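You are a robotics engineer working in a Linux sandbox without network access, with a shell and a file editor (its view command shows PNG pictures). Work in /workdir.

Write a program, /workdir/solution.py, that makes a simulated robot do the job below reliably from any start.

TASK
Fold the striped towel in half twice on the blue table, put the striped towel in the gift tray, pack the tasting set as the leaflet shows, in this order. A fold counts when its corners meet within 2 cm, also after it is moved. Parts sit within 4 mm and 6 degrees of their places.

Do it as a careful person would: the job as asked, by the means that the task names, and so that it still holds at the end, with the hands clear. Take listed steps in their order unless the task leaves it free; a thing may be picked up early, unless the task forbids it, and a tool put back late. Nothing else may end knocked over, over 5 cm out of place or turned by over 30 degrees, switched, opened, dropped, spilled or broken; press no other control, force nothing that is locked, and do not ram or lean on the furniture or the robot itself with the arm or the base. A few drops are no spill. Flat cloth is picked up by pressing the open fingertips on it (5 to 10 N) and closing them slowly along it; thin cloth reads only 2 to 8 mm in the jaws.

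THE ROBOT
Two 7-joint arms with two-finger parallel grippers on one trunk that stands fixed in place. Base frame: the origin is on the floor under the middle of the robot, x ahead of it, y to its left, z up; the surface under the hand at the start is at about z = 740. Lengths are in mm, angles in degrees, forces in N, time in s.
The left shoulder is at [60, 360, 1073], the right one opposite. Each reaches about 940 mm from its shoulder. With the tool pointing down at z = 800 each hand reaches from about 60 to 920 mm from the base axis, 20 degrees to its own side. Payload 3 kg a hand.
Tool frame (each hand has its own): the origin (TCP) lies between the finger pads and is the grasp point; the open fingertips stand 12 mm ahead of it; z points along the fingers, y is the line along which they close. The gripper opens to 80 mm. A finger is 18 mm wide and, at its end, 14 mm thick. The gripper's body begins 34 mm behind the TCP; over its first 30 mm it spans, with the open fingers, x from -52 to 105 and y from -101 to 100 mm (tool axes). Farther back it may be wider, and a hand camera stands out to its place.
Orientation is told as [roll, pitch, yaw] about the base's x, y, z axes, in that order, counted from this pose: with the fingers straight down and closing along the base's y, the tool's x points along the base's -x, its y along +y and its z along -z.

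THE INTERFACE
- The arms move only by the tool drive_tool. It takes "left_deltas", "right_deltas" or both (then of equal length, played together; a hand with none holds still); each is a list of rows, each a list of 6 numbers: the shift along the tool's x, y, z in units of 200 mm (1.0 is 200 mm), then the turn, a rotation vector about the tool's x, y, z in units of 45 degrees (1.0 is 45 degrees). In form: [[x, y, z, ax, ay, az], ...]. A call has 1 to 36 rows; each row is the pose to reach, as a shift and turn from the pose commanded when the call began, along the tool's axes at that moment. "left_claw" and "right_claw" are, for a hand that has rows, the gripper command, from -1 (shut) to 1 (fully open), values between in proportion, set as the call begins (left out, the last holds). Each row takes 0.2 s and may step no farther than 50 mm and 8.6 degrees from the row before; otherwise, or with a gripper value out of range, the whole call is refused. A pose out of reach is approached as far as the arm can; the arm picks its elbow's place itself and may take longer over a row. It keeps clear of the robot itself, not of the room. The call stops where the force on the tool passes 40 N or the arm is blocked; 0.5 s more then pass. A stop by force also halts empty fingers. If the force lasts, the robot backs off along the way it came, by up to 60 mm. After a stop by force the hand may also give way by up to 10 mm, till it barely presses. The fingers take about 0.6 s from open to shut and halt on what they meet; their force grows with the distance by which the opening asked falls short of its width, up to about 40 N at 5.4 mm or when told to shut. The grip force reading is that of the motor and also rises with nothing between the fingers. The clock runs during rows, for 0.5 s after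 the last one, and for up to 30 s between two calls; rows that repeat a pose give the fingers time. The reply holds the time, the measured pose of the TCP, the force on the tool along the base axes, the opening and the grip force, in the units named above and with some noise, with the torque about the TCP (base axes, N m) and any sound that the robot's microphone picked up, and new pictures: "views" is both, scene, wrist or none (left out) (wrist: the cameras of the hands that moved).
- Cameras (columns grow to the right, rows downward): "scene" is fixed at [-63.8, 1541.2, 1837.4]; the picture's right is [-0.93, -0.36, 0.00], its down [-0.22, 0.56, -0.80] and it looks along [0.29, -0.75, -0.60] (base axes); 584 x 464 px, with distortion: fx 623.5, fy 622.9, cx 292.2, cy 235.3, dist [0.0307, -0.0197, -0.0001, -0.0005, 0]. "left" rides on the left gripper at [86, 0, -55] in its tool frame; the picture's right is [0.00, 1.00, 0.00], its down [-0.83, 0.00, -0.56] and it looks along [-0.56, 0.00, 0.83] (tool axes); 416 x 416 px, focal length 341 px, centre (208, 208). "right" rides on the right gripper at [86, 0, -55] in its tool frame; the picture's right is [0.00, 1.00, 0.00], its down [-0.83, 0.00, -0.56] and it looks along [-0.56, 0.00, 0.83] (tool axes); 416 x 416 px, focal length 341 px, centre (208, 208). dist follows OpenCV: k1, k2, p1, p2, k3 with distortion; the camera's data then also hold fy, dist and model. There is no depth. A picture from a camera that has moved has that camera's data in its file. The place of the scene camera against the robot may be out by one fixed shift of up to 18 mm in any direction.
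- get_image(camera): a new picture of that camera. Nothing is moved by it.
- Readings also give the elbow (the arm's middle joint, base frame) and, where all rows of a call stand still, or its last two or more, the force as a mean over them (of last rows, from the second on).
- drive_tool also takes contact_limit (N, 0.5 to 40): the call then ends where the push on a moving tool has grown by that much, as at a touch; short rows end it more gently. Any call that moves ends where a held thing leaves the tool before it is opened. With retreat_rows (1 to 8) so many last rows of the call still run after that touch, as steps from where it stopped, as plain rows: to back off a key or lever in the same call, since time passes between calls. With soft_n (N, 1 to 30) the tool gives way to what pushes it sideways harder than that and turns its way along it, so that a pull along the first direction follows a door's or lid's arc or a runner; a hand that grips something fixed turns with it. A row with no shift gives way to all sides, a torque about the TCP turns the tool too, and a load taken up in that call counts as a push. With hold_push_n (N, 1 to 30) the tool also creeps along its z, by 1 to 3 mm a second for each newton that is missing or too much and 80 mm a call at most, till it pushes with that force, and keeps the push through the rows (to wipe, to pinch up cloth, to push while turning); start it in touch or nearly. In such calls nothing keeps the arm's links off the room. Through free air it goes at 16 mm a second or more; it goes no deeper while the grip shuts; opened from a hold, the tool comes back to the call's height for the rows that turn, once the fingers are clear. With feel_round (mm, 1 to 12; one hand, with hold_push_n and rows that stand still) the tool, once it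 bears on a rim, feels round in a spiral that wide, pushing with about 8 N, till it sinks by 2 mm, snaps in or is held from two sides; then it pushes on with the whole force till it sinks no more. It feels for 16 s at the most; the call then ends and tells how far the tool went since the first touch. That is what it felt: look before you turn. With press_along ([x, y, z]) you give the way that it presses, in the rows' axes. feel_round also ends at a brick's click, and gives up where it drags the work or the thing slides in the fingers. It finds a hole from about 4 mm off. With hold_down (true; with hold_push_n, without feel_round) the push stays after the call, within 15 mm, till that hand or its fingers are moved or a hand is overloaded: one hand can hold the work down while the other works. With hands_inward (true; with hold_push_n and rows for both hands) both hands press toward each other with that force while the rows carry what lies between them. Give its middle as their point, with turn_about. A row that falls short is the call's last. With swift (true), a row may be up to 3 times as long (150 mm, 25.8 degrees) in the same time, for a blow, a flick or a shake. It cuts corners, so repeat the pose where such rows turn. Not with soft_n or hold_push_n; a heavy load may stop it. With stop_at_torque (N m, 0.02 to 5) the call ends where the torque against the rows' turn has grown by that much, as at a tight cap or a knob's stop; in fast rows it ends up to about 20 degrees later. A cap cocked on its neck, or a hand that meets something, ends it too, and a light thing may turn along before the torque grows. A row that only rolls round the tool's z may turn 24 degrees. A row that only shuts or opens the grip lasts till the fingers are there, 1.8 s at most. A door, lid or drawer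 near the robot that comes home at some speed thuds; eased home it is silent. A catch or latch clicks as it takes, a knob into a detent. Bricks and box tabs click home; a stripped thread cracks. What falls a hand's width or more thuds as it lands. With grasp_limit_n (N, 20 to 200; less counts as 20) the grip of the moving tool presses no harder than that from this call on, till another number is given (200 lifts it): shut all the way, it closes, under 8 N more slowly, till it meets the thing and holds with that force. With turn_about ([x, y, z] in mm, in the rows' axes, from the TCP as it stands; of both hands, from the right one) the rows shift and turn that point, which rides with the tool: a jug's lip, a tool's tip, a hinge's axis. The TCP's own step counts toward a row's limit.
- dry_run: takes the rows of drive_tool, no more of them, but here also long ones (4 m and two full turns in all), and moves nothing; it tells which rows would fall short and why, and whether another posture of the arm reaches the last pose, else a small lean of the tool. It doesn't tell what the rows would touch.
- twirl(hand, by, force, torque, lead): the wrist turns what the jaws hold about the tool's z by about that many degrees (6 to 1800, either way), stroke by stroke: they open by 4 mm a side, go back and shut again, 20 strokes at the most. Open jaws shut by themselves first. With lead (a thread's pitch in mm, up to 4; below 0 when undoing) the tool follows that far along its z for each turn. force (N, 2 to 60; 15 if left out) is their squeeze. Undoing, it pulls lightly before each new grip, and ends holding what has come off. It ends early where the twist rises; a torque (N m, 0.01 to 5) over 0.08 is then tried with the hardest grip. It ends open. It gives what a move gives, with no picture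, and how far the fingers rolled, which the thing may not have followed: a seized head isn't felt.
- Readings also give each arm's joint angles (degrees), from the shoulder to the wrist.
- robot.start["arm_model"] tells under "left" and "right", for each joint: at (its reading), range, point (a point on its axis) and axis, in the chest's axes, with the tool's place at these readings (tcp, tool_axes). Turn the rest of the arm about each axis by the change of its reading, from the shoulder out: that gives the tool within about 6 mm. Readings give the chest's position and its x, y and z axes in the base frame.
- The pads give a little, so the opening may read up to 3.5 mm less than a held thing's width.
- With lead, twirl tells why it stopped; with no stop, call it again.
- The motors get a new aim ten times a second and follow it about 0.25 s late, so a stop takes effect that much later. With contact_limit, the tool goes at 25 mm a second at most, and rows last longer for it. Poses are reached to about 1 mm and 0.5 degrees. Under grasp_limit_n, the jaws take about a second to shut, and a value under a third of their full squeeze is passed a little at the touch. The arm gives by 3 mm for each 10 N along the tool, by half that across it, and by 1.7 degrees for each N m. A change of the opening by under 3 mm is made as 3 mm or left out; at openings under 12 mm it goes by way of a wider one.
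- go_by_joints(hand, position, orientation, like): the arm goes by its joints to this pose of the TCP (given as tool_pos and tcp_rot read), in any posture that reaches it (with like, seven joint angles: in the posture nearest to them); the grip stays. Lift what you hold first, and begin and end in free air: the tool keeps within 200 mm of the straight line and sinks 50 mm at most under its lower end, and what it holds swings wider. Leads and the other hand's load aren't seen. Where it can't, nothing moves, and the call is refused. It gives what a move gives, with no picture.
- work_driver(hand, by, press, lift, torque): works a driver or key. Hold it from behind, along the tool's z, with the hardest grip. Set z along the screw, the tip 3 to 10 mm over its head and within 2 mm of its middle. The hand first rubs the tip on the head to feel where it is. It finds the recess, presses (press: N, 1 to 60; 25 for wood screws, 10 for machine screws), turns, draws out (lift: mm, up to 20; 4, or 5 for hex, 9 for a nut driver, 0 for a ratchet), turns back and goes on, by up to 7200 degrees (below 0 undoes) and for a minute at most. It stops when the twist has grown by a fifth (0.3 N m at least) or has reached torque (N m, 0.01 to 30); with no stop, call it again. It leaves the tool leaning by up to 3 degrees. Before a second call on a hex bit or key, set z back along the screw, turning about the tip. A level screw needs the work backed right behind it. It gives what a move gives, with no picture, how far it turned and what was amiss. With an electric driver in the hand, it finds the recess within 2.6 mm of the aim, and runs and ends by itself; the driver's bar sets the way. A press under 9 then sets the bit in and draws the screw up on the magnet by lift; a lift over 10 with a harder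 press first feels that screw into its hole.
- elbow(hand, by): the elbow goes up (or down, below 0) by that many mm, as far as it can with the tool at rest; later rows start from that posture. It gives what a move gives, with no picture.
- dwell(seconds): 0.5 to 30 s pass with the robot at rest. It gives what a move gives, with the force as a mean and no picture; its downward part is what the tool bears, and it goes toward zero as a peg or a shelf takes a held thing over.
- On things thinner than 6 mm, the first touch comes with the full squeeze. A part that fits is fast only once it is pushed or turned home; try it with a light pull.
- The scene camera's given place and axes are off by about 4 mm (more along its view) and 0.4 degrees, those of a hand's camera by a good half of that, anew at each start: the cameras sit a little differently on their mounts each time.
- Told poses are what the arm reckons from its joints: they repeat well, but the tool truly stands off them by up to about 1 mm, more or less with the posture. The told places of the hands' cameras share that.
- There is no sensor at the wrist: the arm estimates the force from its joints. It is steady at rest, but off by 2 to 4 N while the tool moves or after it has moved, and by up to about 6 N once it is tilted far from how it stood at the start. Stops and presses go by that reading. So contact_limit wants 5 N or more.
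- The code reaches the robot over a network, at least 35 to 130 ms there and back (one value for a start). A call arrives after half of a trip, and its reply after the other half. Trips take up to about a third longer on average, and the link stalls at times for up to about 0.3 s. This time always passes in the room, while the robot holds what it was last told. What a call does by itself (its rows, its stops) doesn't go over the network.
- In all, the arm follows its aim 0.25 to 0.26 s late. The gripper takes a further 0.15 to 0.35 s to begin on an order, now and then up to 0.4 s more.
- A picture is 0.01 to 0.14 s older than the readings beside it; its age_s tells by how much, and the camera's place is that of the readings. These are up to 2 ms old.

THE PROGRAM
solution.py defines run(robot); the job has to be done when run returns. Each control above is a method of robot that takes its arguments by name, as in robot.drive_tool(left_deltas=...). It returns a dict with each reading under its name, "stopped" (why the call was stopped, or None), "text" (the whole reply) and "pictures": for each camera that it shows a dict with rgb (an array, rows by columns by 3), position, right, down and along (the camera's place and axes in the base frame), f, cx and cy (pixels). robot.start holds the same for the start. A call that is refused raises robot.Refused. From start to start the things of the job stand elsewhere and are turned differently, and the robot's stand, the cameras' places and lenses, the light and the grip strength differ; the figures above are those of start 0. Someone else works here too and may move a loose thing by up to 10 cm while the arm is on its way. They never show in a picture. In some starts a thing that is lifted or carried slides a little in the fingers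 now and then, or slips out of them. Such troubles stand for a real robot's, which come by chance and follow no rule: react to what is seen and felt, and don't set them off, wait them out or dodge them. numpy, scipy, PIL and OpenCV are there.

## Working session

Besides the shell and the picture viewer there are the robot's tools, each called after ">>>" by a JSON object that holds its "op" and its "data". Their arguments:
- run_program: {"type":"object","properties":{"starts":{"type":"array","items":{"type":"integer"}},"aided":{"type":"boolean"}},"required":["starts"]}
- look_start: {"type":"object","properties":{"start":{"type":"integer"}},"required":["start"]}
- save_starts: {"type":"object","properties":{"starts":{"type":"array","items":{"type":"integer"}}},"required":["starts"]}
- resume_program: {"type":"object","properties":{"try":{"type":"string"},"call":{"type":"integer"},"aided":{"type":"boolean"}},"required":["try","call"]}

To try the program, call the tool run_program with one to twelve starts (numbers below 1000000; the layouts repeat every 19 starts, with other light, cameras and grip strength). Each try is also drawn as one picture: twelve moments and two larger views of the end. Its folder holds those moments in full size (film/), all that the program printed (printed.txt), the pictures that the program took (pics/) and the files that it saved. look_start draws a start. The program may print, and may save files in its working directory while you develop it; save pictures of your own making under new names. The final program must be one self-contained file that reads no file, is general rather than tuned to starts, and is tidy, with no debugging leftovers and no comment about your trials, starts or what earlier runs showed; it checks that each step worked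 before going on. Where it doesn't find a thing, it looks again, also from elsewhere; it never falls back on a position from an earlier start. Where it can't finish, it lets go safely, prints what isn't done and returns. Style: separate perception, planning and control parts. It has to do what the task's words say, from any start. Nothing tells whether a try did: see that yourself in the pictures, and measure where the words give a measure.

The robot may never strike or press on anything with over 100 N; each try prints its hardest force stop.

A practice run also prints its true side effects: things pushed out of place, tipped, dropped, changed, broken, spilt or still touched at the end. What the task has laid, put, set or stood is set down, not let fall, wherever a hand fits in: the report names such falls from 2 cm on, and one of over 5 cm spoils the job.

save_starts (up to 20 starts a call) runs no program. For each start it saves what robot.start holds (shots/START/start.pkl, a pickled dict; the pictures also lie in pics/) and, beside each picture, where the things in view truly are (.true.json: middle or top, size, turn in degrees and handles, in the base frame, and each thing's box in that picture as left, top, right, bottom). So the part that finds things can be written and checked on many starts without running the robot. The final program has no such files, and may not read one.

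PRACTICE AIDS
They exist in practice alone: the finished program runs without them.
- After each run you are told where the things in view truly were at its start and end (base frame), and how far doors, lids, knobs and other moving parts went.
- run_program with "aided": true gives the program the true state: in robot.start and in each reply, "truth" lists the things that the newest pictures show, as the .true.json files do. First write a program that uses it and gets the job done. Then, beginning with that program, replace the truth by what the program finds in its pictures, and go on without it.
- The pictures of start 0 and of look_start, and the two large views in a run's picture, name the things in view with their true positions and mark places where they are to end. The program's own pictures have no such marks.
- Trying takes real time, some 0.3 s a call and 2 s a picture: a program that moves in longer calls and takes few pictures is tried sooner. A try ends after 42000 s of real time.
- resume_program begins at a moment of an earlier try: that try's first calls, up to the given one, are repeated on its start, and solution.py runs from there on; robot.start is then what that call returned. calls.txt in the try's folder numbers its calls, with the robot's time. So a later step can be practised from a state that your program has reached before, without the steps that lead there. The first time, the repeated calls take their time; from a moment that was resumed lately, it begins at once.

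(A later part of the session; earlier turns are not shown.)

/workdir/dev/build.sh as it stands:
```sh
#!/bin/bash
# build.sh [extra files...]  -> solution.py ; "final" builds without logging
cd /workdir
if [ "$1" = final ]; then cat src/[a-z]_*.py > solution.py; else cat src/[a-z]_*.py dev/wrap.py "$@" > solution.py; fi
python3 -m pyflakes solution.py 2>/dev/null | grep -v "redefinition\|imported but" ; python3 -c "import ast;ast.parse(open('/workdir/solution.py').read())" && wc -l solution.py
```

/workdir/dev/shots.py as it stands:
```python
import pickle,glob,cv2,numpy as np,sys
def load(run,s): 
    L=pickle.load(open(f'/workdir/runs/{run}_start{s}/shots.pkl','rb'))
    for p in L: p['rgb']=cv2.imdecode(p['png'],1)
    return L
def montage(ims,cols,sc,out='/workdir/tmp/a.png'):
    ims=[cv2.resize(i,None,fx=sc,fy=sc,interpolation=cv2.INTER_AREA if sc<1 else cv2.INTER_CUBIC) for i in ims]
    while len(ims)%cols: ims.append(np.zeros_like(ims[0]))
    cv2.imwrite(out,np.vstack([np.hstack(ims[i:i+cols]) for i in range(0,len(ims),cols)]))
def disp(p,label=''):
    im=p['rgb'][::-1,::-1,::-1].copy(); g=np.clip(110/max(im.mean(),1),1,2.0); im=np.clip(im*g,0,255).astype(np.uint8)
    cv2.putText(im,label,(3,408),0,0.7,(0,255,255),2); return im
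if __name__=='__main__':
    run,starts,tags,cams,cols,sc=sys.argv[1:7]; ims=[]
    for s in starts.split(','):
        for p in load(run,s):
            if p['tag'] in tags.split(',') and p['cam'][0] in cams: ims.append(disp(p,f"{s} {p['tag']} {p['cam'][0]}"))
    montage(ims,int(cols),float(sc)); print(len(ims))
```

```bash
cd /workdir && cat src/a_head.py src/i_rig.py src/g_scene.py; cat dev/x_drag.py tmp/k.py tmp/k2.py dev/x_drop.py
```

```text
"""Fold the striped towel twice, lay it in the gift tray and pack the tasting set.

Lengths are in mm and angles in degrees, in the robot's base frame. A pose is a pair
(position, rotation matrix). The file has four parts: perception, planning, control, the job.
"""
from collections import namedtuple
from contextlib import suppress

import cv2
import numpy as np
from scipy.optimize import minimize
from scipy.spatial.transform import Rotation

X, Y, Z = np.eye(3)
HANDS = ("left", "right")
OTHER, SIDE = {"left": "right", "right": "left"}, {"left": 1, "right": -1}
SHOULDER = {"left": np.array([60.0, 360.0]), "right": np.array([60.0, -360.0])}
TABLE = 740.0
CAMERA_AT, CAMERA_ALONG = np.array([86.0, 0.0, -55.0]), np.array([-0.5615, 0.0, 0.8275])


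class Trouble(Exception):
    """A step that could not be done."""


class OutOfReach(Trouble):
    """A pose that the arm could not take."""


def norm(v):
    return np.linalg.norm(v, axis=-1)


def unit(v):
    return v / norm(v)[..., None]


def heading(angle):
    """Level unit vectors at the given angles from the x axis."""
    a = np.radians(angle)
    return np.stack([np.cos(a), np.sin(a), np.zeros_like(a)], -1)


def bearing(v):
    return float(np.degrees(np.arctan2(v[1], v[0])))


def wrap(angle, middle=0.0, period=360.0):
    return (angle - middle + period / 2) % period - period / 2 + middle


def above(point, height):
    """The point at a height over the table."""
    return np.array([point[0], point[1], TABLE + height])


def apart(a, b):
    """Level distance."""
    return norm(np.asarray(a)[..., :2] - np.asarray(b)[..., :2])


def turn(axis, angle):
    return Rotation.from_rotvec(np.radians(angle) * np.asarray(axis)).as_matrix()


def attitude(yaw, pitch=0.0, roll=0.0):
    return Rotation.from_euler("xyz", [roll, pitch, yaw], degrees=True).as_matrix() @ np.diag([-1.0, 1.0, -1.0])



# ======================================================================================
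# Control
# ======================================================================================

def rotation_vector(start, end):
    return Rotation.from_matrix(start.T @ end).as_rotvec()


def rows_along(paths, step, spin):
    """Poses that lead the hands through their paths together, at most a step and a spin apart."""
    count = max(map(len, paths.values()))
    paths = {hand: path + path[-1:] * (count - len(path)) for hand, path in paths.items()}
    rows = {hand: [] for hand in paths}
    for k in range(count - 1):
        legs = {hand: (path[k + 1][0] - path[k][0], rotation_vector(path[k][1], path[k + 1][1])) for hand, path in paths.items()}
        pieces = int(np.ceil(max(max(norm(shift) / step, np.degrees(norm(swing)) / spin, 1) for shift, swing in legs.values())))
        for hand, (shift, swing) in legs.items():
            position, rotation = paths[hand][k]
            rows[hand] += [(position + t * shift, rotation @ Rotation.from_rotvec(t * swing).as_matrix())
                           for t in np.arange(1, pieces + 1) / pieces]
    return rows


class Rig:
    """The two hands and their cameras."""

    def __init__(self, robot):
        self.robot, self.readings = robot, robot.start
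        self.cameras = {hand: Camera() for hand in HANDS}
        self.heard_snap = False

    def pose(self, hand):
        roll, pitch, yaw = self.readings[hand + "_tcp_rot"]
        return np.array(self.readings[hand + "_tool_pos"], float), attitude(yaw, pitch, roll)

    def gap(self, hand):
        return self.readings[hand + "_finger_gap"]

    def play(self, rows, jaws=None, **options):
        """One call of the robot, with the jaws' opening in mm; tells why it was stopped, if it was."""
        for hand, poses in rows.items():
            position, rotation = self.pose(hand)
            options[hand + "_deltas"] = [np.r_[(p - position) @ rotation / 200, rotation_vector(rotation, r) * 4 / np.pi].tolist()
                                         for p, r in poses]
            if jaws is not None:
                options[hand + "_claw"] = float(jaws / 40 - 1)
        self.readings = self.robot.drive_tool(**options)
        self.heard_snap |= "snap" in self.readings["text"]
        return self.readings["stopped"]

    def stay(self, hands, rows=1, **options):
        return self.play({hand: [self.pose(hand)] * rows for hand in hands}, **options)

    def set_jaws(self, hands, opening, **options):
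        """Opens or shuts the jaws; as a stop by force halts them, they are then told again."""
        if self.stay(hands, jaws=opening, **options):
            self.stay(hands, 2, jaws=opening)

    def move(self, paths, step=45.0, spin=7.5, **options):
        """Moves hands along paths; tells whether the touch that was felt for came."""
        rows = rows_along({hand: [self.pose(hand), *path] for hand, path in paths.items()}, step, spin)
        for first in range(0, max(map(len, rows.values())), 36):
            batch = {hand: poses[first:first + 36] for hand, poses in rows.items()}
            stopped = self.play(batch, **options)
            if stopped and "as much as was asked" in stopped:
                return True
            if stopped:
                raise Trouble(stopped.split(";")[0])
            if "short by" in self.readings["text"] and any(norm(self.pose(hand)[0] - batch[hand][-1][0]) > 8 for hand in batch):
                raise OutOfReach("a pose is out of reach")
        return False

    def shift(self, hands, *shifts, **options):
        """Moves hands through places given from where they are."""
        return self.move({hand: [shifted(self.pose(hand), shift) for shift in shifts] for hand in hands}, **options)

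    def feel(self, hand, pose, step=2.5):
        """Goes slowly toward a pose; tells whether something was met."""
        return self.move({hand: [pose]}, step, contact_limit=6)

    def look(self, *hands):
        self.stay(hands, views="wrist")
        return [self.cameras[hand].view(self.readings["pictures"][hand], self.pose(hand), self.gap(hand)) for hand in hands]

    def press_on_cloth(self, hand, pose, opening, push, **options):
        """Sets the open fingertips on the cloth that lies at a pose."""
        self.move({hand: [shifted(pose, Z * 17)]}, 12, jaws=opening)
        self.stay([hand], 5, hold_push_n=push, **options)

    def pinch(self, hand, pose, opening, push):
        """Gathers the cloth that lies at a pose, a little below the hand, between the fingertips."""
        for more in (0, 2, 4):
            self.press_on_cloth(hand, pose, opening, push + more)
            self.set_jaws([hand], 0, grasp_limit_n=30, hold_push_n=push + more)
            if self.gap(hand) > 1.5:
                return
            self.move({hand: [self.pose(hand)] * 3 + [shifted(pose, Z * 45)]}, jaws=opening)
        raise Trouble("the towel could not be pinched")

    def is_contorted(self, hand):
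        """Whether the elbow has drifted far from the upright plane of the arm."""
        return np.abs(self.readings[hand + "_joint angles"][2:5:2]).max() > 25

    def straighten(self, hand, place):
        """Brings the arm to its plain posture, with the fingers straight down at a place, if it can."""
        _, shoulder, _, elbow, _, wrist, _ = self.readings[hand + "_joint angles"]
        yaw = twisted(hand, place, 0)
        like = [-SIDE[hand] * yaw, -abs(shoulder), 0, elbow, 0, wrist, 0]
        with suppress(self.robot.Refused):
            self.readings = self.robot.go_by_joints(hand=hand, position=place.tolist(), orientation=[0, 0, yaw], like=like)


# ---------------------------------------------------------------- the scene as a whole

# In packing order, as the leaflet shows: the hole, the part it sits on, its foot's height as it enters and when home,
# and whether it has to be pressed on.
Seat = namedtuple("Seat", "hole base entry home snaps", defaults=[False])
SEATS = {
    "green caddy": Seat(-1, None, INSERT_TOP, TRAY_FLOOR),
    "red caddy": Seat(1, None, INSERT_TOP, TRAY_FLOOR),
    "cup": Seat(0, None, INSERT_TOP, TRAY_FLOOR),
    "green lid": Seat(-1, "green caddy", 69.0, 54.0, True),
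    "red lid": Seat(1, "red caddy", 69.0, 54.0, True),
    "infuser": Seat(0, "cup", 55.0, 21.0),
    "cup lid": Seat(0, "infuser", 61.0, 54.0),
}


class Scene:
    """What is known of the table and of the things on it."""

    def __init__(self, views, table, tray, towel):
        self.table, self.tray, self.towel = table, tray, towel
        self.loose, self.packed = {}, {}
        self.failed_grips = []  # where and how a part could not be taken
        known = bare_table(views) | tray.covers(MAP, 15) | self.on_towel(MAP, 15) | ~on_table(table, MAP)
        clutter = morph(morph(~known, cv2.MORPH_OPEN, 80), cv2.MORPH_DILATE, 36) & ~known
        outside, inside = (cv2.distanceTransform(np.uint8(mask), cv2.DIST_L2, 5) for mask in (~clutter, clutter))
        self.clutter = CELL * (outside - inside)

    def from_clutter(self, points):
        """The distance from the big things that are no part of the job."""
        cells = np.int32((points[..., :2] - MAP_CORNER) / CELL).clip(0, np.subtract(MAP.shape[:2], 1))
        return self.clutter[cells[..., 0], cells[..., 1]]

    def on_towel(self, points, margin):
        low, high = self.towel.min(0) - margin, self.towel.max(0) + margin
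        return ((points[..., :2] > low) & (points[..., :2] < high)).all(-1)

    def touches_towel(self, part):
        return cv2.pointPolygonTest(np.float32(self.towel), centre(part)[:2].tolist(), True) > -PART_RADIUS - 8

    def parts(self, but_at=None):
        """All parts, or all but those at a place."""
        parts = [*self.loose.values(), *self.packed.values()]
        return [part for part in parts if but_at is None or apart(centre(part), but_at) > 20]

    def update(self, found):
        """Takes in newly found loose parts and forgets any that were thought to stand in their places."""
        kept = {name: part for name, part in self.loose.items()
                if all(apart(centre(part), centre(new)) > 38 for new in found.values())}
        self.loose = {**kept, **found}

    def move_tray(self, tray):
        self.tray = tray
        self.packed = {name: upright(name, tray.hole(SEATS[name].hole), SEATS[name].home) for name in self.packed}

    def is_home(self, part):
        seat = SEATS[part.name]
        return tilt(part) < 10 and norm(part.foot - above(self.tray.hole(seat.hole), seat.home)) < 9

    def is_possible(self, part):
        """Whether a part could be there: clear of the clutter, and on top of any other part in its place."""
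        beneath = [other for other in self.parts() if apart(centre(part), centre(other)) < 35]
        return self.from_clutter(part.foot) > 15 and all(top(part) > top(other) - 2 and underside(part) > 15 for other in beneath)

    def supports(self, name, place):
        """The heights at which a part could rest near a place."""
        heights = [top(part) for part in self.parts() if apart(place, centre(part)) < 50]
        heights += [SEATS[name].home] * any(apart(place, self.tray.hole(index)) < 50 for index in (-1, 0, 1))
        return heights + ([TOWEL_IN_TRAY, INSERT_TOP] if self.tray.covers(place, 35) else [0.0])

    def settled(self, part):
        """A measured part without the small errors that its resting on a level surface rules out."""
        angle = min(KINDS[part.name].tilts, key=lambda each: abs(each - tilt(part)))
        on_table = underside(part) < 12 and not self.tray.covers(centre(part), 25)
        if abs(angle - tilt(part)) > (25 if on_table else 10):
            return part
        level = resting(part.name, centre(part)[:2], 0, turn(Z, bearing(part.axes[:, 2])) @ turn(Y, angle))
        rise = 0 if on_table else max(centre(part)[2] - centre(level)[2], 0)
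        return level._replace(foot=level.foot + Z * rise, score=part.score)

    def open_places(self, views):
        return [place for place in likely_places(views, self.table)
                if self.from_clutter(place) > 0 and not self.tray.covers(place, 10)]

    def find_parts(self, views, least):
        """The loose parts that stand on the table."""
        guesses = [upright(name, place) for place in self.open_places(views) for name in KINDS if name not in self.packed]
        return recognise(views, guesses, lambda part: self.from_clutter(part.foot) > 15, least)

    def spot(self, views, name, empty):
        """Where a lost part seems to lie, on the table or in the tray, away from places that proved empty."""
        def is_possible(part):
            return self.is_possible(part) and all(apart(centre(part), place) > 30 for place in empty)

        grid = MAP[::16, ::16, :2]
        guesses = [guess for place in [*self.open_places(views), *grid[self.tray.covers(grid, 35)]]
                   for height in self.supports(name, place) for guess in stances(name, place, height, KINDS[name].tilts)]
        return locate(views, guesses, 25, is_possible, self.settled)

    def examine(self, views, name, place):
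        """Just how a part lies that is near a place."""
        tilts = range(0, 181, 30) if self.tray.covers(place, 50) else KINDS[name].tilts
        guesses = [guess for height in self.supports(name, place) for guess in stances(name, place, height, tilts)]
        return locate(views, guesses, 20, self.is_possible, self.settled)


def measure_seat(view, scene, name):
    """The exact place of the hole or of the part that a part goes into, and the share of its rims found."""
    def fit(shift):
        if seat.base:
            base = scene.packed[seat.base]
            base = measure_standing(view, base._replace(foot=base.foot + shift))
            return Fit(base.foot[:2], base.score)
        return fit_outline([view], hole_outline, scene.tray.hole(seat.hole) + shift[:2], [5.0, 5.0], (12, 6, 3), gilding)

    seat = SEATS[name]
    near = fit(np.zeros(3))
    around = heading(np.arange(0, 360, 45)) * 11
    return near if near.support > 0.6 else max(near, *map(fit, around), key=lambda each: each.support)


def lies_in_tray(patch, tray):
    """Whether the towel's patch lies within the tray's compartment."""
    return patch is not None and tray.contains(MAP[patch], 8).mean() > 0.93
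def _run(robot):
    w=Folder(robot); rig=w.rig
    sc=Scene.__new__(Scene); sc.table,sc.tray,sc.loose,sc.packed=TB,TR,{},{}; sc.clutter=np.full(MAP.shape[:2],200.); w.scene=sc
    start=rig.pose('right')[0][:2]
    pinch,path=drag_to_tray(sc,start+16*heading(DIAGONAL)[:2],DIAGONAL)
    for c in rig.cameras.values(): c.balance=1/255
    if FILM:
        rig.move({'left':[look_pose(above((600,-150),10),500,-84,-22)]})
        for k in range(0,len(path),2):
            rig.move({'right':path[k:k+2]},25); rig.look('left')
    else: rig.move({'right':path},25)
    w.let_go_of_towel(); w.watch_tray([30])
TB=Table(342.,-537.,666.); TR=Tray(np.array([431.37,-286.47]),82.89); FILM=True
_d=drag_to_tray
def drag_to_tray(*a):
    pinch,path=_d(*a); out=[]
    for k,(p,R) in enumerate(path):
        f=bearing(R[:,0]); s=min((k+1)/3,1,max(len(path)-2-k,0)/4)
        out.append((p,turn(Z,LAG*s)@turn(heading(f),BANK*s)@R))
    return pinch,out
BANK,LAG=25,0
_insert=Packer.insert; _SAB={}
def _sab(s,option):
    rig,hand=s.rig,option.hand; name=s.held[hand].name
    if not _SAB:
        rng=np.random.default_rng(int(abs(rig.robot.start['left_tool_pos'][1])*10)+SEED); _SAB['rng']=rng
        for n in rng.choice(list(SEATS),NDROP,replace=False): _SAB[n]=rng.choice(KINDS_OF_DROP)
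        if FIXED: _SAB.update(FIXED)
    kind=_SAB.pop(name,None); rng=_SAB['rng']
    if kind is None: return _insert(s,option)
    log('SABOTAGE',name,kind); held=s.held[hand]; sc=s.scene
    def at(place,height,rot): return resting(name,place[:2],height,rot@held.axes).foot-rot@held.foot,rot
    if kind=='carry':
        goal=aim_pose(name,sc.tray.hole(SEATS[name].hole),option); way=s.way(hand,goal)
        ks=[k for k,p in enumerate(way[:-3]) if sc.tray.covers(p[0],70)] or [len(way)//2]; k=int(rng.choice(ks))
        s.travel(hand,way[k]); rig.move({hand:way[k+1:k+5]},jaws=76); rig.stay([hand],jaws=0); raise Trouble('sabotage')
    if kind=='aim': s.travel(hand,aim_pose(name,sc.tray.hole(SEATS[name].hole),option))
    elif kind=='towel': p=sc.tray.compartment()+rng.uniform(-50,50,2); s.travel(hand,at(p,55,attitude(twisted(hand,p,0),rng.uniform(0,30))))
    elif kind=='rim': p=sc.tray.compartment()+heading(sc.tray.row)[:2]*104*np.sign(heading(sc.tray.row)[1]); s.travel(hand,at(p,44,attitude(twisted(hand,p,0),option.pitch)))
    else:
        p=free_spot(sc,name,np.array([480,SIDE[hand]*100.]),[hand],room=150,reach=560)[0]
        s.travel(hand,at(p,35 if kind=='side' else 90,attitude(twisted(hand,p,rng.uniform(60,100)),option.pitch+(60 if 'lid' not in name else 85))))
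    rig.stay([hand],3,jaws=75); rig.shift([hand],Z*40); rig.stay([hand],jaws=0)
    raise Trouble('sabotage')
Packer.insert=_sab
FIXED=None; SEED=0; NDROP=3; KINDS_OF_DROP=['aim','aim','carry','carry','carry','carry','towel','rim']
```

```bash
cd /workdir && dev/build.sh && cat dev/wrap.py | head -70
```

```text
1989 solution.py


# ---- development logging
import pickle as _pk, inspect as _in, time as _t, traceback as _tb, builtins as _b
_LOG=open('log.txt','w'); _S=dict(rig=None,shots=[],truth=None,calls=0)
np.set_printoptions(precision=1,suppress=True,linewidth=250,legacy='1.25')
def log(*a):
    r=_S['rig']; _LOG.write('%5.1f #%d '%(r.readings['time'] if r else 0,_S['calls'])+' '.join(str(x) for x in a)+'\n'); _LOG.flush()
def print(*a): log('PRINT',*a); _b.print('t%.0f'%_S['rig'].readings['time'],*a)
def _things():
    t=_S['truth']; return (t['things'] if isinstance(t,dict) else t) or []
def _stack(): return [f.function for f in _in.stack(0)[2:] if f.function not in('w','run','_run','<lambda>','<module>','<dictcomp>','<listcomp>') and not f.function.startswith('_')][:6]
def _fmt(x):
    if isinstance(x,Part): return '%s %s tilt %.1f sc %.2f'%(x.name,x.foot-Z*TABLE*(x.foot[2]>500),tilt(x),x.score)
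    if isinstance(x,Option): return '(%s yaw %.0f pitch %.0f cost %.0f)'%(x.hand,x.yaw,x.pitch,x.cost)
    if isinstance(x,Fit): return '%s sup %.2f'%(x.values,x.support)
    if isinstance(x,dict): return '; '.join(_fmt(v) for v in x.values())
    if isinstance(x,np.ndarray): return str(x.round(1).tolist())
    if isinstance(x,(View,Scene,list,Worker)) or callable(x): return ''
    return str(x)
def _near(p):
    L=[o for o in _things() if 'centre' in o and 'size' in o and o['size'][0]<60]
    if not L: return ''
    o=min(L,key=lambda o:norm(np.array(o['centre'])-centre(p))); return 'TRUE %s d%s tilt %s'%(o['name'],(np.array(o['centre'])-centre(p)).round(1).tolist(),o['tilt'])
def _towel():
    for o in _things():
        if o['name']=='striped towel' and 'own_corners' in o:
            c=np.array(o['own_corners']); return 'TRUE %s pairs %.0f %.0f all %.0f'%(c.astype(int).tolist(),norm(c[0]-c[1]),norm(c[2]-c[3]),max(norm(p-q) for p in c for q in c))
    return ''
def _wrap(owner,name,after=None,before=False):
    f=globals()[name] if owner is None else getattr(owner,name)
    def w(*a,**k):
        if before: log('>',name,*[t for t in map(_fmt,a) if t])
        t0=_t.process_time(); r=f(*a,**k)
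        if after and after(r,*a)!='': log(' ',name,after(r,*a),'(%.1fs)'%(_t.process_time()-t0) if _t.process_time()-t0>1 else '')
        return r
    if owner is None: globals()[name]=w
    else: setattr(owner,name,w)
_play=Rig.play
def _newplay(s,rows,jaws=None,**o):
    r=_play(s,rows,jaws,**o); R=s.readings; _S['calls']+=1
    if R.get('truth') is not None:
        old=[o for o in _things() if 'centre' in o and 'own_corners' not in o]; _S['truth']=R['truth']; new=[o for o in _things() if 'centre' in o and 'own_corners' not in o]
        if [o['name'] for o in old]==[o['name'] for o in new]:
            for a,b in zip(old,new):
                if norm(np.subtract(a['centre'],b['centre']))>8 and all(apart(b['centre'],s.pose(h)[0])>25 or s.gap(h)>56 or s.gap(h)<8 for h in HANDS): log('  MOVED',a['name'],a['centre'],b['centre'],'tilt',b.get('tilt'),[s.pose(h)[0].round() for h in rows],_stack()[:3])
    extra=[l[:170] for l in R['text'].split('\n') if 'short by' in l or 'heard' in l]
    if (r and 'as much as' not in r) or extra: log('  !',(r or '')[:90],extra,[(R[h+'_tool_pos'],[int(a) for a in R[h+'_joint angles']]) for h in rows],_stack()[:4])
    if any(f in _stack() for f in('fold_again','lay_in_tray')) and not any(f in _stack() for f in('inspect_towel','draw_to_edge','travel','watch')): log('  .',_towel(),[(np.array(R[h+'_tool_pos'])-Z*TABLE).round().tolist() for h in rows])
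    for c,p in R['pictures'].items():
        _S['shots'].append(dict({k:v for k,v in p.items() if k!='rgb'},png=cv2.imencode('.png',p['rgb'])[1],tag='/'.join(_stack()[2:5]),cam=c,truth=R.get('truth'),tcp=s.pose(c),gap=s.gap(c),call=_S['calls'],time=R['time'],held=dict((h,tuple(v)) for h,v in _S['w'].held.items()),joints=R[c+'_joint angles']))
    if R['pictures'] and len(_S['shots'])%6==0: _pk.dump(_S['shots'],open('shots.pkl','wb'))
    return r
Rig.play=_newplay
_J=lambda s,h:[int(a) for a in s.readings[h+'_joint angles']]
_st=Rig.straighten
def _newst(s,h,p): _st(s,h,p); log('  straighten',h,_J(s,h)); _S['calls']+=1
Rig.straighten=_newst
_wrap(Folder,'scoop_up',lambda r,s,*a:'gaps %s %s'%(s.rig.gap('left'),s.rig.gap('right')))
_wrap(Packer,'is_seated',lambda r,s,h:'' if r else 'NOT SEATED')
_wrap(Rig,'pinch',lambda r,s,h,*a:(h,s.gap(h),_J(s,h)))
_wrap(Rig,'feel',lambda r,s,h,p,*a:'%s z %.1f off %s j %s'%(r,s.pose(h)[0][2]-TABLE,_fmt(s.pose(h)[0]-p[0]),_J(s,h)[2:]))
_wrap(None,'find_cloth',lambda r,*a:r is not None and '%s sides %s %s'%(_fmt(r),np.array(sides(r)),_towel()))
_wrap(None,'find_tray',lambda r,*a:r)
_wrap(None,'lies_in_tray',lambda r,p,t:'share_in_tray %s %s'%(p is not None and round(t.contains(MAP[p],8).mean(),2),_towel()))
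_wrap(None,'blue_begins',lambda r,v,x,a,b,h,*k:'%.1f from %.1f %s'%(r,x,_towel()) if h else '')
_wrap(None,'landing',lambda r,s,h,held,*a:'%s %s tilt %.0f dir %.0f'%(_fmt(r[0]),wrist_angles(h,r),tilt(in_base(held,r)),bearing(in_base(held,r).axes[:,2])))
_wrap(None,'measure_seat',lambda r,*a:_fmt(r))
_wrap(None,'measure_held',lambda r,v,p:'%s moved %s %s'%(_fmt(r),_fmt((r.foot-p.foot)@v.tool[1]),_near(r)))
_wrap(None,'measure_standing',lambda r,v,p:_fmt(r)+' '+_near(r)) if 0 else None
```

>>> {"op": "run_program", "data": {"starts": [778820]}}

```text
start 778820: the program ran to its end; ended at 618 s after 297 calls; force stops 0; side effects: none; picture: runs/054_start778820/film.png
truly, at the start (base frame, mm): striped towel middle [593.0, 26.0, 741.0], its own corners [[461.0, 234.0, 741.0], [430.0, -159.0, 742.0], [726.0, -183.0, 741.0], [757.0, 211.0, 741.0]], 100% lying open; blue table top [690.0, 10.0, 740.0], turned -90.0 degrees; gift tray top [576.0, -384.0, 745.0], turned -63.0 degrees; gift tray middle [607.0, -369.0, 752.0], turned -63.0 degrees; tea caddy middle [883.0, 359.0, 772.0], turned 12.0 degrees; tea caddy middle [644.0, 496.0, 772.0], turned 168.0 degrees; tasting cup middle [769.0, 434.0, 765.0], turned 79.0 degrees; cup infuser middle [404.0, 291.0, 760.0], turned 53.0 degrees; cup lid middle [418.0, 462.0, 752.0], turned -25.0 degrees; caddy lid middle [620.0, 375.0, 749.0], turned -79.0 degrees; caddy lid middle [523.0, 284.0, 749.0], turned -108.0 degrees
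truly, at the end (base frame, mm): striped towel middle [575.0, -388.0, 749.0], its own corners [[458.0, -364.0, 749.0], [460.0, -370.0, 752.0], [457.0, -365.0, 746.0], [457.0, -365.0, 748.0]], 26% lying open; gift tray top [578.0, -384.0, 745.0], turned -63.0 degrees; gift tray middle [608.0, -368.0, 752.0], turned -63.0 degrees; tea caddy middle [690.0, -254.0, 777.0], turned -98.0 degrees; tea caddy middle [752.0, -370.0, 777.0], turned 59.0 degrees; tasting cup middle [720.0, -311.0, 770.0], turned -68.0 degrees; cup infuser middle [720.0, -311.0, 781.0], turned -101.0 degrees; cup lid middle [720.0, -311.0, 807.0], turned 156.0 degrees; caddy lid middle [690.0, -254.0, 803.0], turned 134.0 degrees; caddy lid middle [752.0, -370.0, 803.0], turned 148.0 degrees
t476 Trying again: stopped in row 4 (left hand): the held thing left the tool.
```

```bash
cd /workdir && grep -n "cup" runs/054_start778820/log.txt | cut -c1-220 | head -60; grep -n "cup" runs/047_start778820/printed.txt | head
```

```text
3: 11.4 #6   find_parts red caddy [646 495] 0.73; green lid [620 375] 0.67; red lid [522 285] 0.66; green caddy [884 356] 0.65; cup lid [418 464] 0.65; cup [772 432] 0.64; infuser [403 290] 0.59 (5.4s)
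76:260.3 #120 > pick cup (left yaw -14 pitch 0 cost 0)
77:266.5 #122   confirm cup [769.1 434.7   0. ] tilt 0.0 sc 0.97 moved 4.0  
78:268.6 #124   confirm cup [768.9 434.6   0. ] tilt 0.0 sc 0.81 moved 0.2  
81:277.1 #129   measure_held cup [600.1 114.3  20.6] tilt 0.2 sc 0.68 moved [-0.3, 0.1, -0.0]  (1.1s)
83:283.2 #132 > pick cup (right yaw 61 pitch 0 cost 0)
84:292.2 #135   confirm cup [600.9 114.8   0. ] tilt 0.0 sc 0.85 moved 0.8  
85:294.3 #137   confirm cup [600.7 114.1   0. ] tilt 0.0 sc 0.80 moved 0.8  
88:306.3 #142   measure_held cup [ 737.1 -340.1   81.5] tilt 0.6 sc 0.78 moved [1.0, -0.4, 0.5]  
91:316.0 #149   pack cup [ 717.  -309.9    5. ] tilt 0.0 sc 0.94  (1.5s)
137:491.6 #235   find_parts cup lid [420 462] 0.72 
155:550.2 #264 > pick cup lid (left yaw -4 pitch 0 cost 0)
156:555.8 #266   confirm cup lid [417.  462.7   0. ] tilt 0.0 sc 0.92 moved 3.2  
157:557.8 #268   confirm cup lid [417.4 462.6   0. ] tilt 0.0 sc 0.88 moved 0.4  
160:566.0 #273   measure_held cup lid [417.8 114.4  22.1] tilt 0.4 sc 0.76 moved [0.7, -0.1, -0.4]  (1.2s)
162:572.1 #276 > pick cup lid (right yaw 73 pitch 0 cost 0)
163:584.7 #279   confirm cup lid [421.6 113.    0. ] tilt 0.0 sc 0.69 moved 1.4  
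164:586.8 #281   confirm cup lid [421.1 113.1   0. ] tilt 0.0 sc 0.62 moved 0.5  
167:599.3 #286   measure_held cup lid [ 738.5 -339.7  121. ] tilt 0.5 sc 0.73 moved [1.1, -0.2, -0.2]  (1.1s)
170:609.5 #293   pack cup lid [ 718.8 -309.5   54. ] tilt 0.0 sc 0.76  (2.6s)
1:Trying again: the cup does not go in.
2:Trying again: the cup is not where it should be.
3:Trying again: the cup does not go in.
4:Trying again: the cup is not where it should be.
5:Trying again: the cup is not in its seat.
6:Trying again: the cup is not where it should be.
```

View /workdir/runs/054_start778820/film.png

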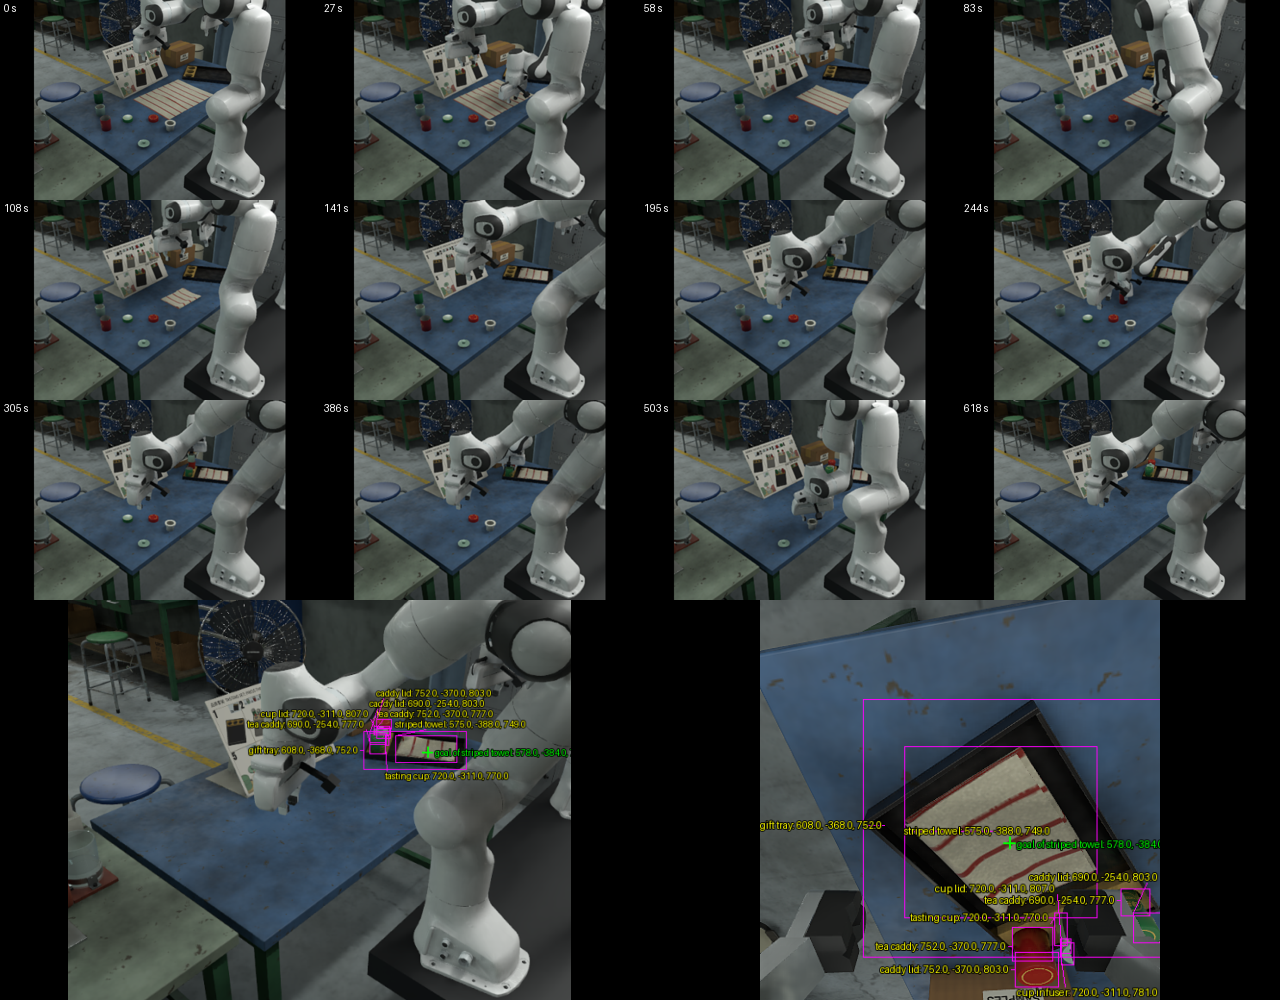

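```bash
cd /workdir && cat dev/x_pack.py; cat dev/wrap.py | sed -n 70,100p; sed -n 125,160p runs/047_start778820/calls.txt | cut -c1-200; ls runs/047_start778820 runs/047_start778820/pics | head -100
```

```text
def _run(robot):
    w=Folder(robot)
    for h in HANDS: w.rig.move({h:[shifted(w.rig.pose(h),Z*max(0,1000-w.rig.pose(h)[0][2]))]})
    w.survey(); w.pack_set(); w.check_result()
NDROP=0; FIXED={'green caddy':'side','cup':'side','green lid':'high','infuser':'side','cup lid':'high'}
_wrap(None,'measure_standing',lambda r,v,p:_fmt(r)+' '+_near(r)) if 0 else None
_wrap(Scene,'find_parts',lambda r,*a:'; '.join('%s %s %.2f'%(n,p.foot[:2].round().astype(int),p.score) for n,p in r.items()))
for _n in('spot','examine'): _wrap(Scene,_n,lambda r,*a:'None' if r is None else '%s c%s t%.0f dir %.0f sc %.2f %s'%(r.name,(centre(r)-Z*TABLE).round().astype(int),tilt(r),bearing(r.axes[:,2]),r.score,_near(r)))
_wrap(Packer,'confirm',lambda r,s,h,p:'%s moved %.1f %s'%(_fmt(r),apart(r.foot,p.foot),_near(r)))
for _n in 'pick set_down insert free_hands stand_up'.split(): _wrap(Packer,_n,before=True)
for _n in 'fold_once fold_again lay_in_tray'.split(): _wrap(Folder,_n,before=True)
_wrap(Packer,'pack',lambda r,s,n:_fmt(s.scene.packed[n])+' '+_near(s.scene.packed[n]) if n in s.scene.packed else '')
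_wrap(Worker,'survey',lambda r,s:(s.scene.table,[np.median(c.mounts,0) for c in s.rig.cameras.values()],[len(c.mounts) for c in s.rig.cameras.values()]))
_init=Worker.__init__
def _newinit(s,robot): _init(s,robot); _S['rig']=s.rig; _S['w']=s
Worker.__init__=_newinit
_run=run
def run(robot):
    try: _run(robot)
    except Exception: log(_tb.format_exc()); raise
    finally: log('END'); _pk.dump(_S['shots'],open('shots.pkl','wb'))
125 277.2 s drive_tool
126 278.2 s drive_tool
127 280.0 s drive_tool
128 281.5 s drive_tool
129 284.8 s drive_tool
130 285.6 s drive_tool
131 289.6 s drive_tool
132 290.7 s drive_tool
133 291.7 s drive_tool
134 295.8 s drive_tool
135 300.0 s drive_tool
136 300.9 s drive_tool
137 302.2 s drive_tool
138 303.0 s drive_tool
139 304.1 s drive_tool
140 305.9 s drive_tool
141 307.6 s drive_tool
142 314.4 s drive_tool
143 315.3 s drive_tool
144 318.1 s drive_tool
145 319.0 s drive_tool
146 320.2 s drive_tool
147 337.5 s drive_tool
148 339.1 s drive_tool
149 340.0 s drive_tool
150 343.9 s drive_tool
151 344.8 s drive_tool
152 348.5 s drive_tool
153 349.3 s drive_tool
154 354.1 s drive_tool
155 354.9 s drive_tool
156 358.8 s drive_tool
157 359.7 s drive_tool
158 363.4 s drive_tool
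159 364.2 s drive_tool
160 369.0 s drive_tool
runs/047_start778820:
calls.txt
film
film.png
pics
printed.txt
solution.py

runs/047_start778820/pics:
000_left.json
000_left.png
000_right.json
000_right.png
000_scene.json
000_scene.png
002_left.json
002_left.png
002_right.json
002_right.png
005_left.json
005_left.png
005_right.json
005_right.png
008_left.json
008_left.png
008_right.json
008_right.png
011_left.json
011_left.png
011_right.json
011_right.png
033_left.json
033_left.png
033_right.json
033_right.png
042_left.json
042_left.png
042_right.json
042_right.png
056_left.json
056_left.png
056_right.json
056_right.png
063_left.json
063_left.png
063_right.json
063_right.png
083_right.json
083_right.png
086_left.json
086_left.png
088_left.json
088_left.png
094_left.json
094_left.png
103_right.json
103_right.png
105_right.json
105_right.png
111_right.json
111_right.png
119_right.json
119_right.png
121_left.json
121_left.png
123_left.json
123_left.png
129_left.json
129_left.png
136_right.json
136_right.png
139_right.json
139_right.png
144_right.json
144_right.png
152_right.json
152_right.png
154_left.json
154_left.png
157_left.json
157_left.png
162_left.json
162_left.png
169_right.json
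169_right.png
171_right.json
171_right.png
177_right.json
177_right.png
184_right.json
184_right.png
186_right.json
186_right.png
188_right.json
188_right.png
190_right.json
190_right.png
193_right.json
193_right.png
195_right.json
```

```bash
cd /workdir && ls runs/047_start778820/pics | grep png | tr '\n' ' '; cat dev/pics.py; cat dev/lib.py; python3 dev/pics.py 047_start778820 169 215 6 260
```

```text
000_left.png 000_right.png 000_scene.png 002_left.png 002_right.png 005_left.png 005_right.png 008_left.png 008_right.png 011_left.png 011_right.png 033_left.png 033_right.png 042_left.png 042_right.png 056_left.png 056_right.png 063_left.png 063_right.png 083_right.png 086_left.png 088_left.png 094_left.png 103_right.png 105_right.png 111_right.png 119_right.png 121_left.png 123_left.png 129_left.png 136_right.png 139_right.png 144_right.png 152_right.png 154_left.png 157_left.png 162_left.png 169_right.png 171_right.png 177_right.png 184_right.png 186_right.png 188_right.png 190_right.png 193_right.png 195_right.png 197_right.png 199_right.png 202_right.png 205_right.png 212_right.png 217_right.png 219_right.png 224_right.png 226_right.png 228_right.png 233_right.png 235_right.png 247_right.png 249_right.png 252_right.png 254_right.png 256_right.png 262_right.png 264_right.png 277_right.png 281_right.png 283_right.png 285_right.png 291_right.png 293_right.png 295_right.png 297_right.png 299_right.png 301_right.png 304_right.png 306_right.png 308_right.png 310_right.png 312_right.png 314_right.png 317_right.png 327_right.png 333_right.png 335_right.png 338_right.png 340_right.png 342_right.png 344_right.png 346_right.png 351_right.png 353_right.png 356_right.png 358_right.png 365_right.png 369_right.png 371_right.png 374_right.png 376_right.png 380_right.png 384_right.png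 389_right.png 391_right.png 393_right.png 395_right.png 399_right.png 404_right.png 406_right.png 419_right.png 424_right.png 426_right.png 428_right.png 430_right.png 437_right.png 439_right.png 451_right.png 455_right.png 458_right.png 460_right.png 465_right.png 472_right.png 474_left.png 476_left.png 481_left.png 488_right.png 490_right.png 495_right.png 507_right.png 509_left.png 511_left.png 516_left.png 523_right.png 525_right.png 530_right.png 532_right.png 534_right.png 536_right.png 538_right.png 540_right.png 542_right.png 544_right.png 546_right.png 549_right.png 551_right.png 553_right.png 556_right.png 565_right.png 569_right.png 571_right.png 574_right.png 576_right.png 578_right.png 582_right.png 584_right.png 593_right.png 595_right.png 597_right.png 600_right.png 602_right.png 604_right.png 606_right.png 611_right.png 613_right.png 615_right.png 617_right.png 619_right.png 621_right.png 623_right.png 625_right.png 627_right.png 630_right.png 632_right.png 634_right.png 637_right.png 646_right.png 650_right.png 652_right.png 654_right.png 658_right.png 661_right.png 663_right.png 665_right.png 670_right.png 672_right.png 674_right.png 676_right.png 678_right.png 680_right.png 682_right.png 684_right.png 686_right.png 688_right.png 691_right.png 693_right.png 696_right.png 705_right.png 709_right.png 711_right.png 713_right.png 715_right.png 717_right.png 719_right.png 722_right.png 734_right.png 736_right.png 738_right.png 740_right.png 742_right.png 747_right.png 749_right.png 754_right.png 757_right.png 759_right.png 761_right.png 763_right.png 765_right.png 767_right.png 769_right.png 771_right.png 773_right.png 775_right.png 777_right.png 780_right.png 789_right.png 796_right.png 798_right.png 800_right.png 802_right.png 804_right.png 806_right.png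 808_right.png import glob,cv2,numpy as np,json,sys,os
d,lo,hi,cols,size=sys.argv[1],*map(int,sys.argv[2:6]); ims=[]
for f in sorted(glob.glob('/workdir/runs/'+d+'/pics/*.png')):
    n=os.path.basename(f)[:-4]
    if lo<=int(n.split('_')[0])<=hi and 'scene' not in n:
        im=cv2.imread(f)[::-1,::-1].copy(); im=np.uint8(np.clip(im*(100/im.mean()),0,255))
        cv2.putText(im,n,(5,408),0,.8,(0,255,255),2); ims.append(cv2.resize(im,(size,size),interpolation=cv2.INTER_AREA))
while len(ims)%cols: ims.append(np.zeros_like(ims[0]))
cv2.imwrite('/workdir/tmp/a.png',np.vstack([np.hstack(ims[i:i+cols]) for i in range(0,len(ims),cols)])); print(len(ims))
import sys,glob,re,os; sys.path.insert(0,'/workdir/dev')
from util import truth,layout,get,start
from shots import load,montage,disp
from col import T,allruns
for f in sorted(glob.glob('/workdir/src/[a-z]_*.py')): exec(compile(open(f).read(),f,'exec'))
np.set_printoptions(precision=2,suppress=True,linewidth=200)
import pickle
try: MOUNTS=pickle.load(open('/workdir/tmp/mounts.pkl','rb'))
except Exception: MOUNTS={}
def views(run,s,raw=False):
    L=load(run,s); bal={}; out=[]
    for p in L:
        if p['cam'] not in HANDS: continue
        if p['cam'] not in bal: bal[p['cam']]=table_balance(View(p,p['tcp'],p['gap']))
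        v=View(p,p['tcp'],p['gap'],np.zeros(3) if raw else MOUNTS.get((s,p['cam']),np.zeros(3)),bal[p['cam']]); v.tag=p['tag']; v.cam=p['cam']; v.truth=T(p) if p['truth'] else None; out.append(v)
    return out
def runsof(r): return sorted(int(re.search(r'start(\d+)',f).group(1)) for f in glob.glob(f'/workdir/runs/{r}_start*/shots.pkl'))
def named(t):
    o={}
    for n,k in(('tasting cup','cup'),('cup infuser','infuser'),('cup lid','cup lid')):
        for q in get(t,n): o[k]=q
    for n,k in(('tea caddy','caddy'),('caddy lid','lid')):
        q=get(t,n)
        if len(q)==2: o['green '+k],o['red '+k]=q
    return o
def show(v,marks=(),label='',k=1):
    im=np.clip(v.image[...,::-1]*330,0,255).astype(np.uint8); im=cv2.resize(im,None,fx=k,fy=k)
    for pts,col in marks:
        for u in (np.reshape(pts,(-1,2))+.5)*k:
            if np.all(np.abs(u)<5000): cv2.circle(im,(int(u[0]),int(u[1])),1,col,-1)
    im=im[::-1,::-1].copy(); cv2.putText(im,label,(3,410*k),0,.6*k,(0,255,255),2); return im
def dviews(run,s):
    cams={h:Camera() for h in HANDS}; out=[]
    for p in load(run,s):
        v=cams[p['cam']].view(p,p['tcp'],p['gap']); v.p=p; v.truth=T(p) if p['truth'] else None; out.append(v)
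    return out
def truepart(v,c): return min([o for o in v.truth if 'centre' in o and 'size' in o and o['size'][0]<60],key=lambda o:norm(np.array(o['centre'])-c))
import json
def fviews(d):
    cams={h:Camera() for h in HANDS}; out={}
    A=np.array([[0,1,0],[-0.8275,0,-0.5615],[-0.5615,0,0.8275]]).T
    for f in sorted(glob.glob(f'/workdir/runs/{d}/pics/*.png')):
        n,c=os.path.basename(f)[:-4].split('_')
        if c=='scene' or int(n)==0: continue
        p={k:np.array(v) for k,v in json.load(open(f[:-4]+'.json')).items()}; p['rgb']=cv2.imread(f)[...,::-1]
        R=Rotation.from_matrix(np.column_stack([p['right'],p['down'],p['along']])@A.T).as_matrix()
        out[int(n),c[0]]=cams[c].view(p,(p['position']-R@CAMERA_AT,R),64 if int(n)<10 else 57)
    return out
18
```

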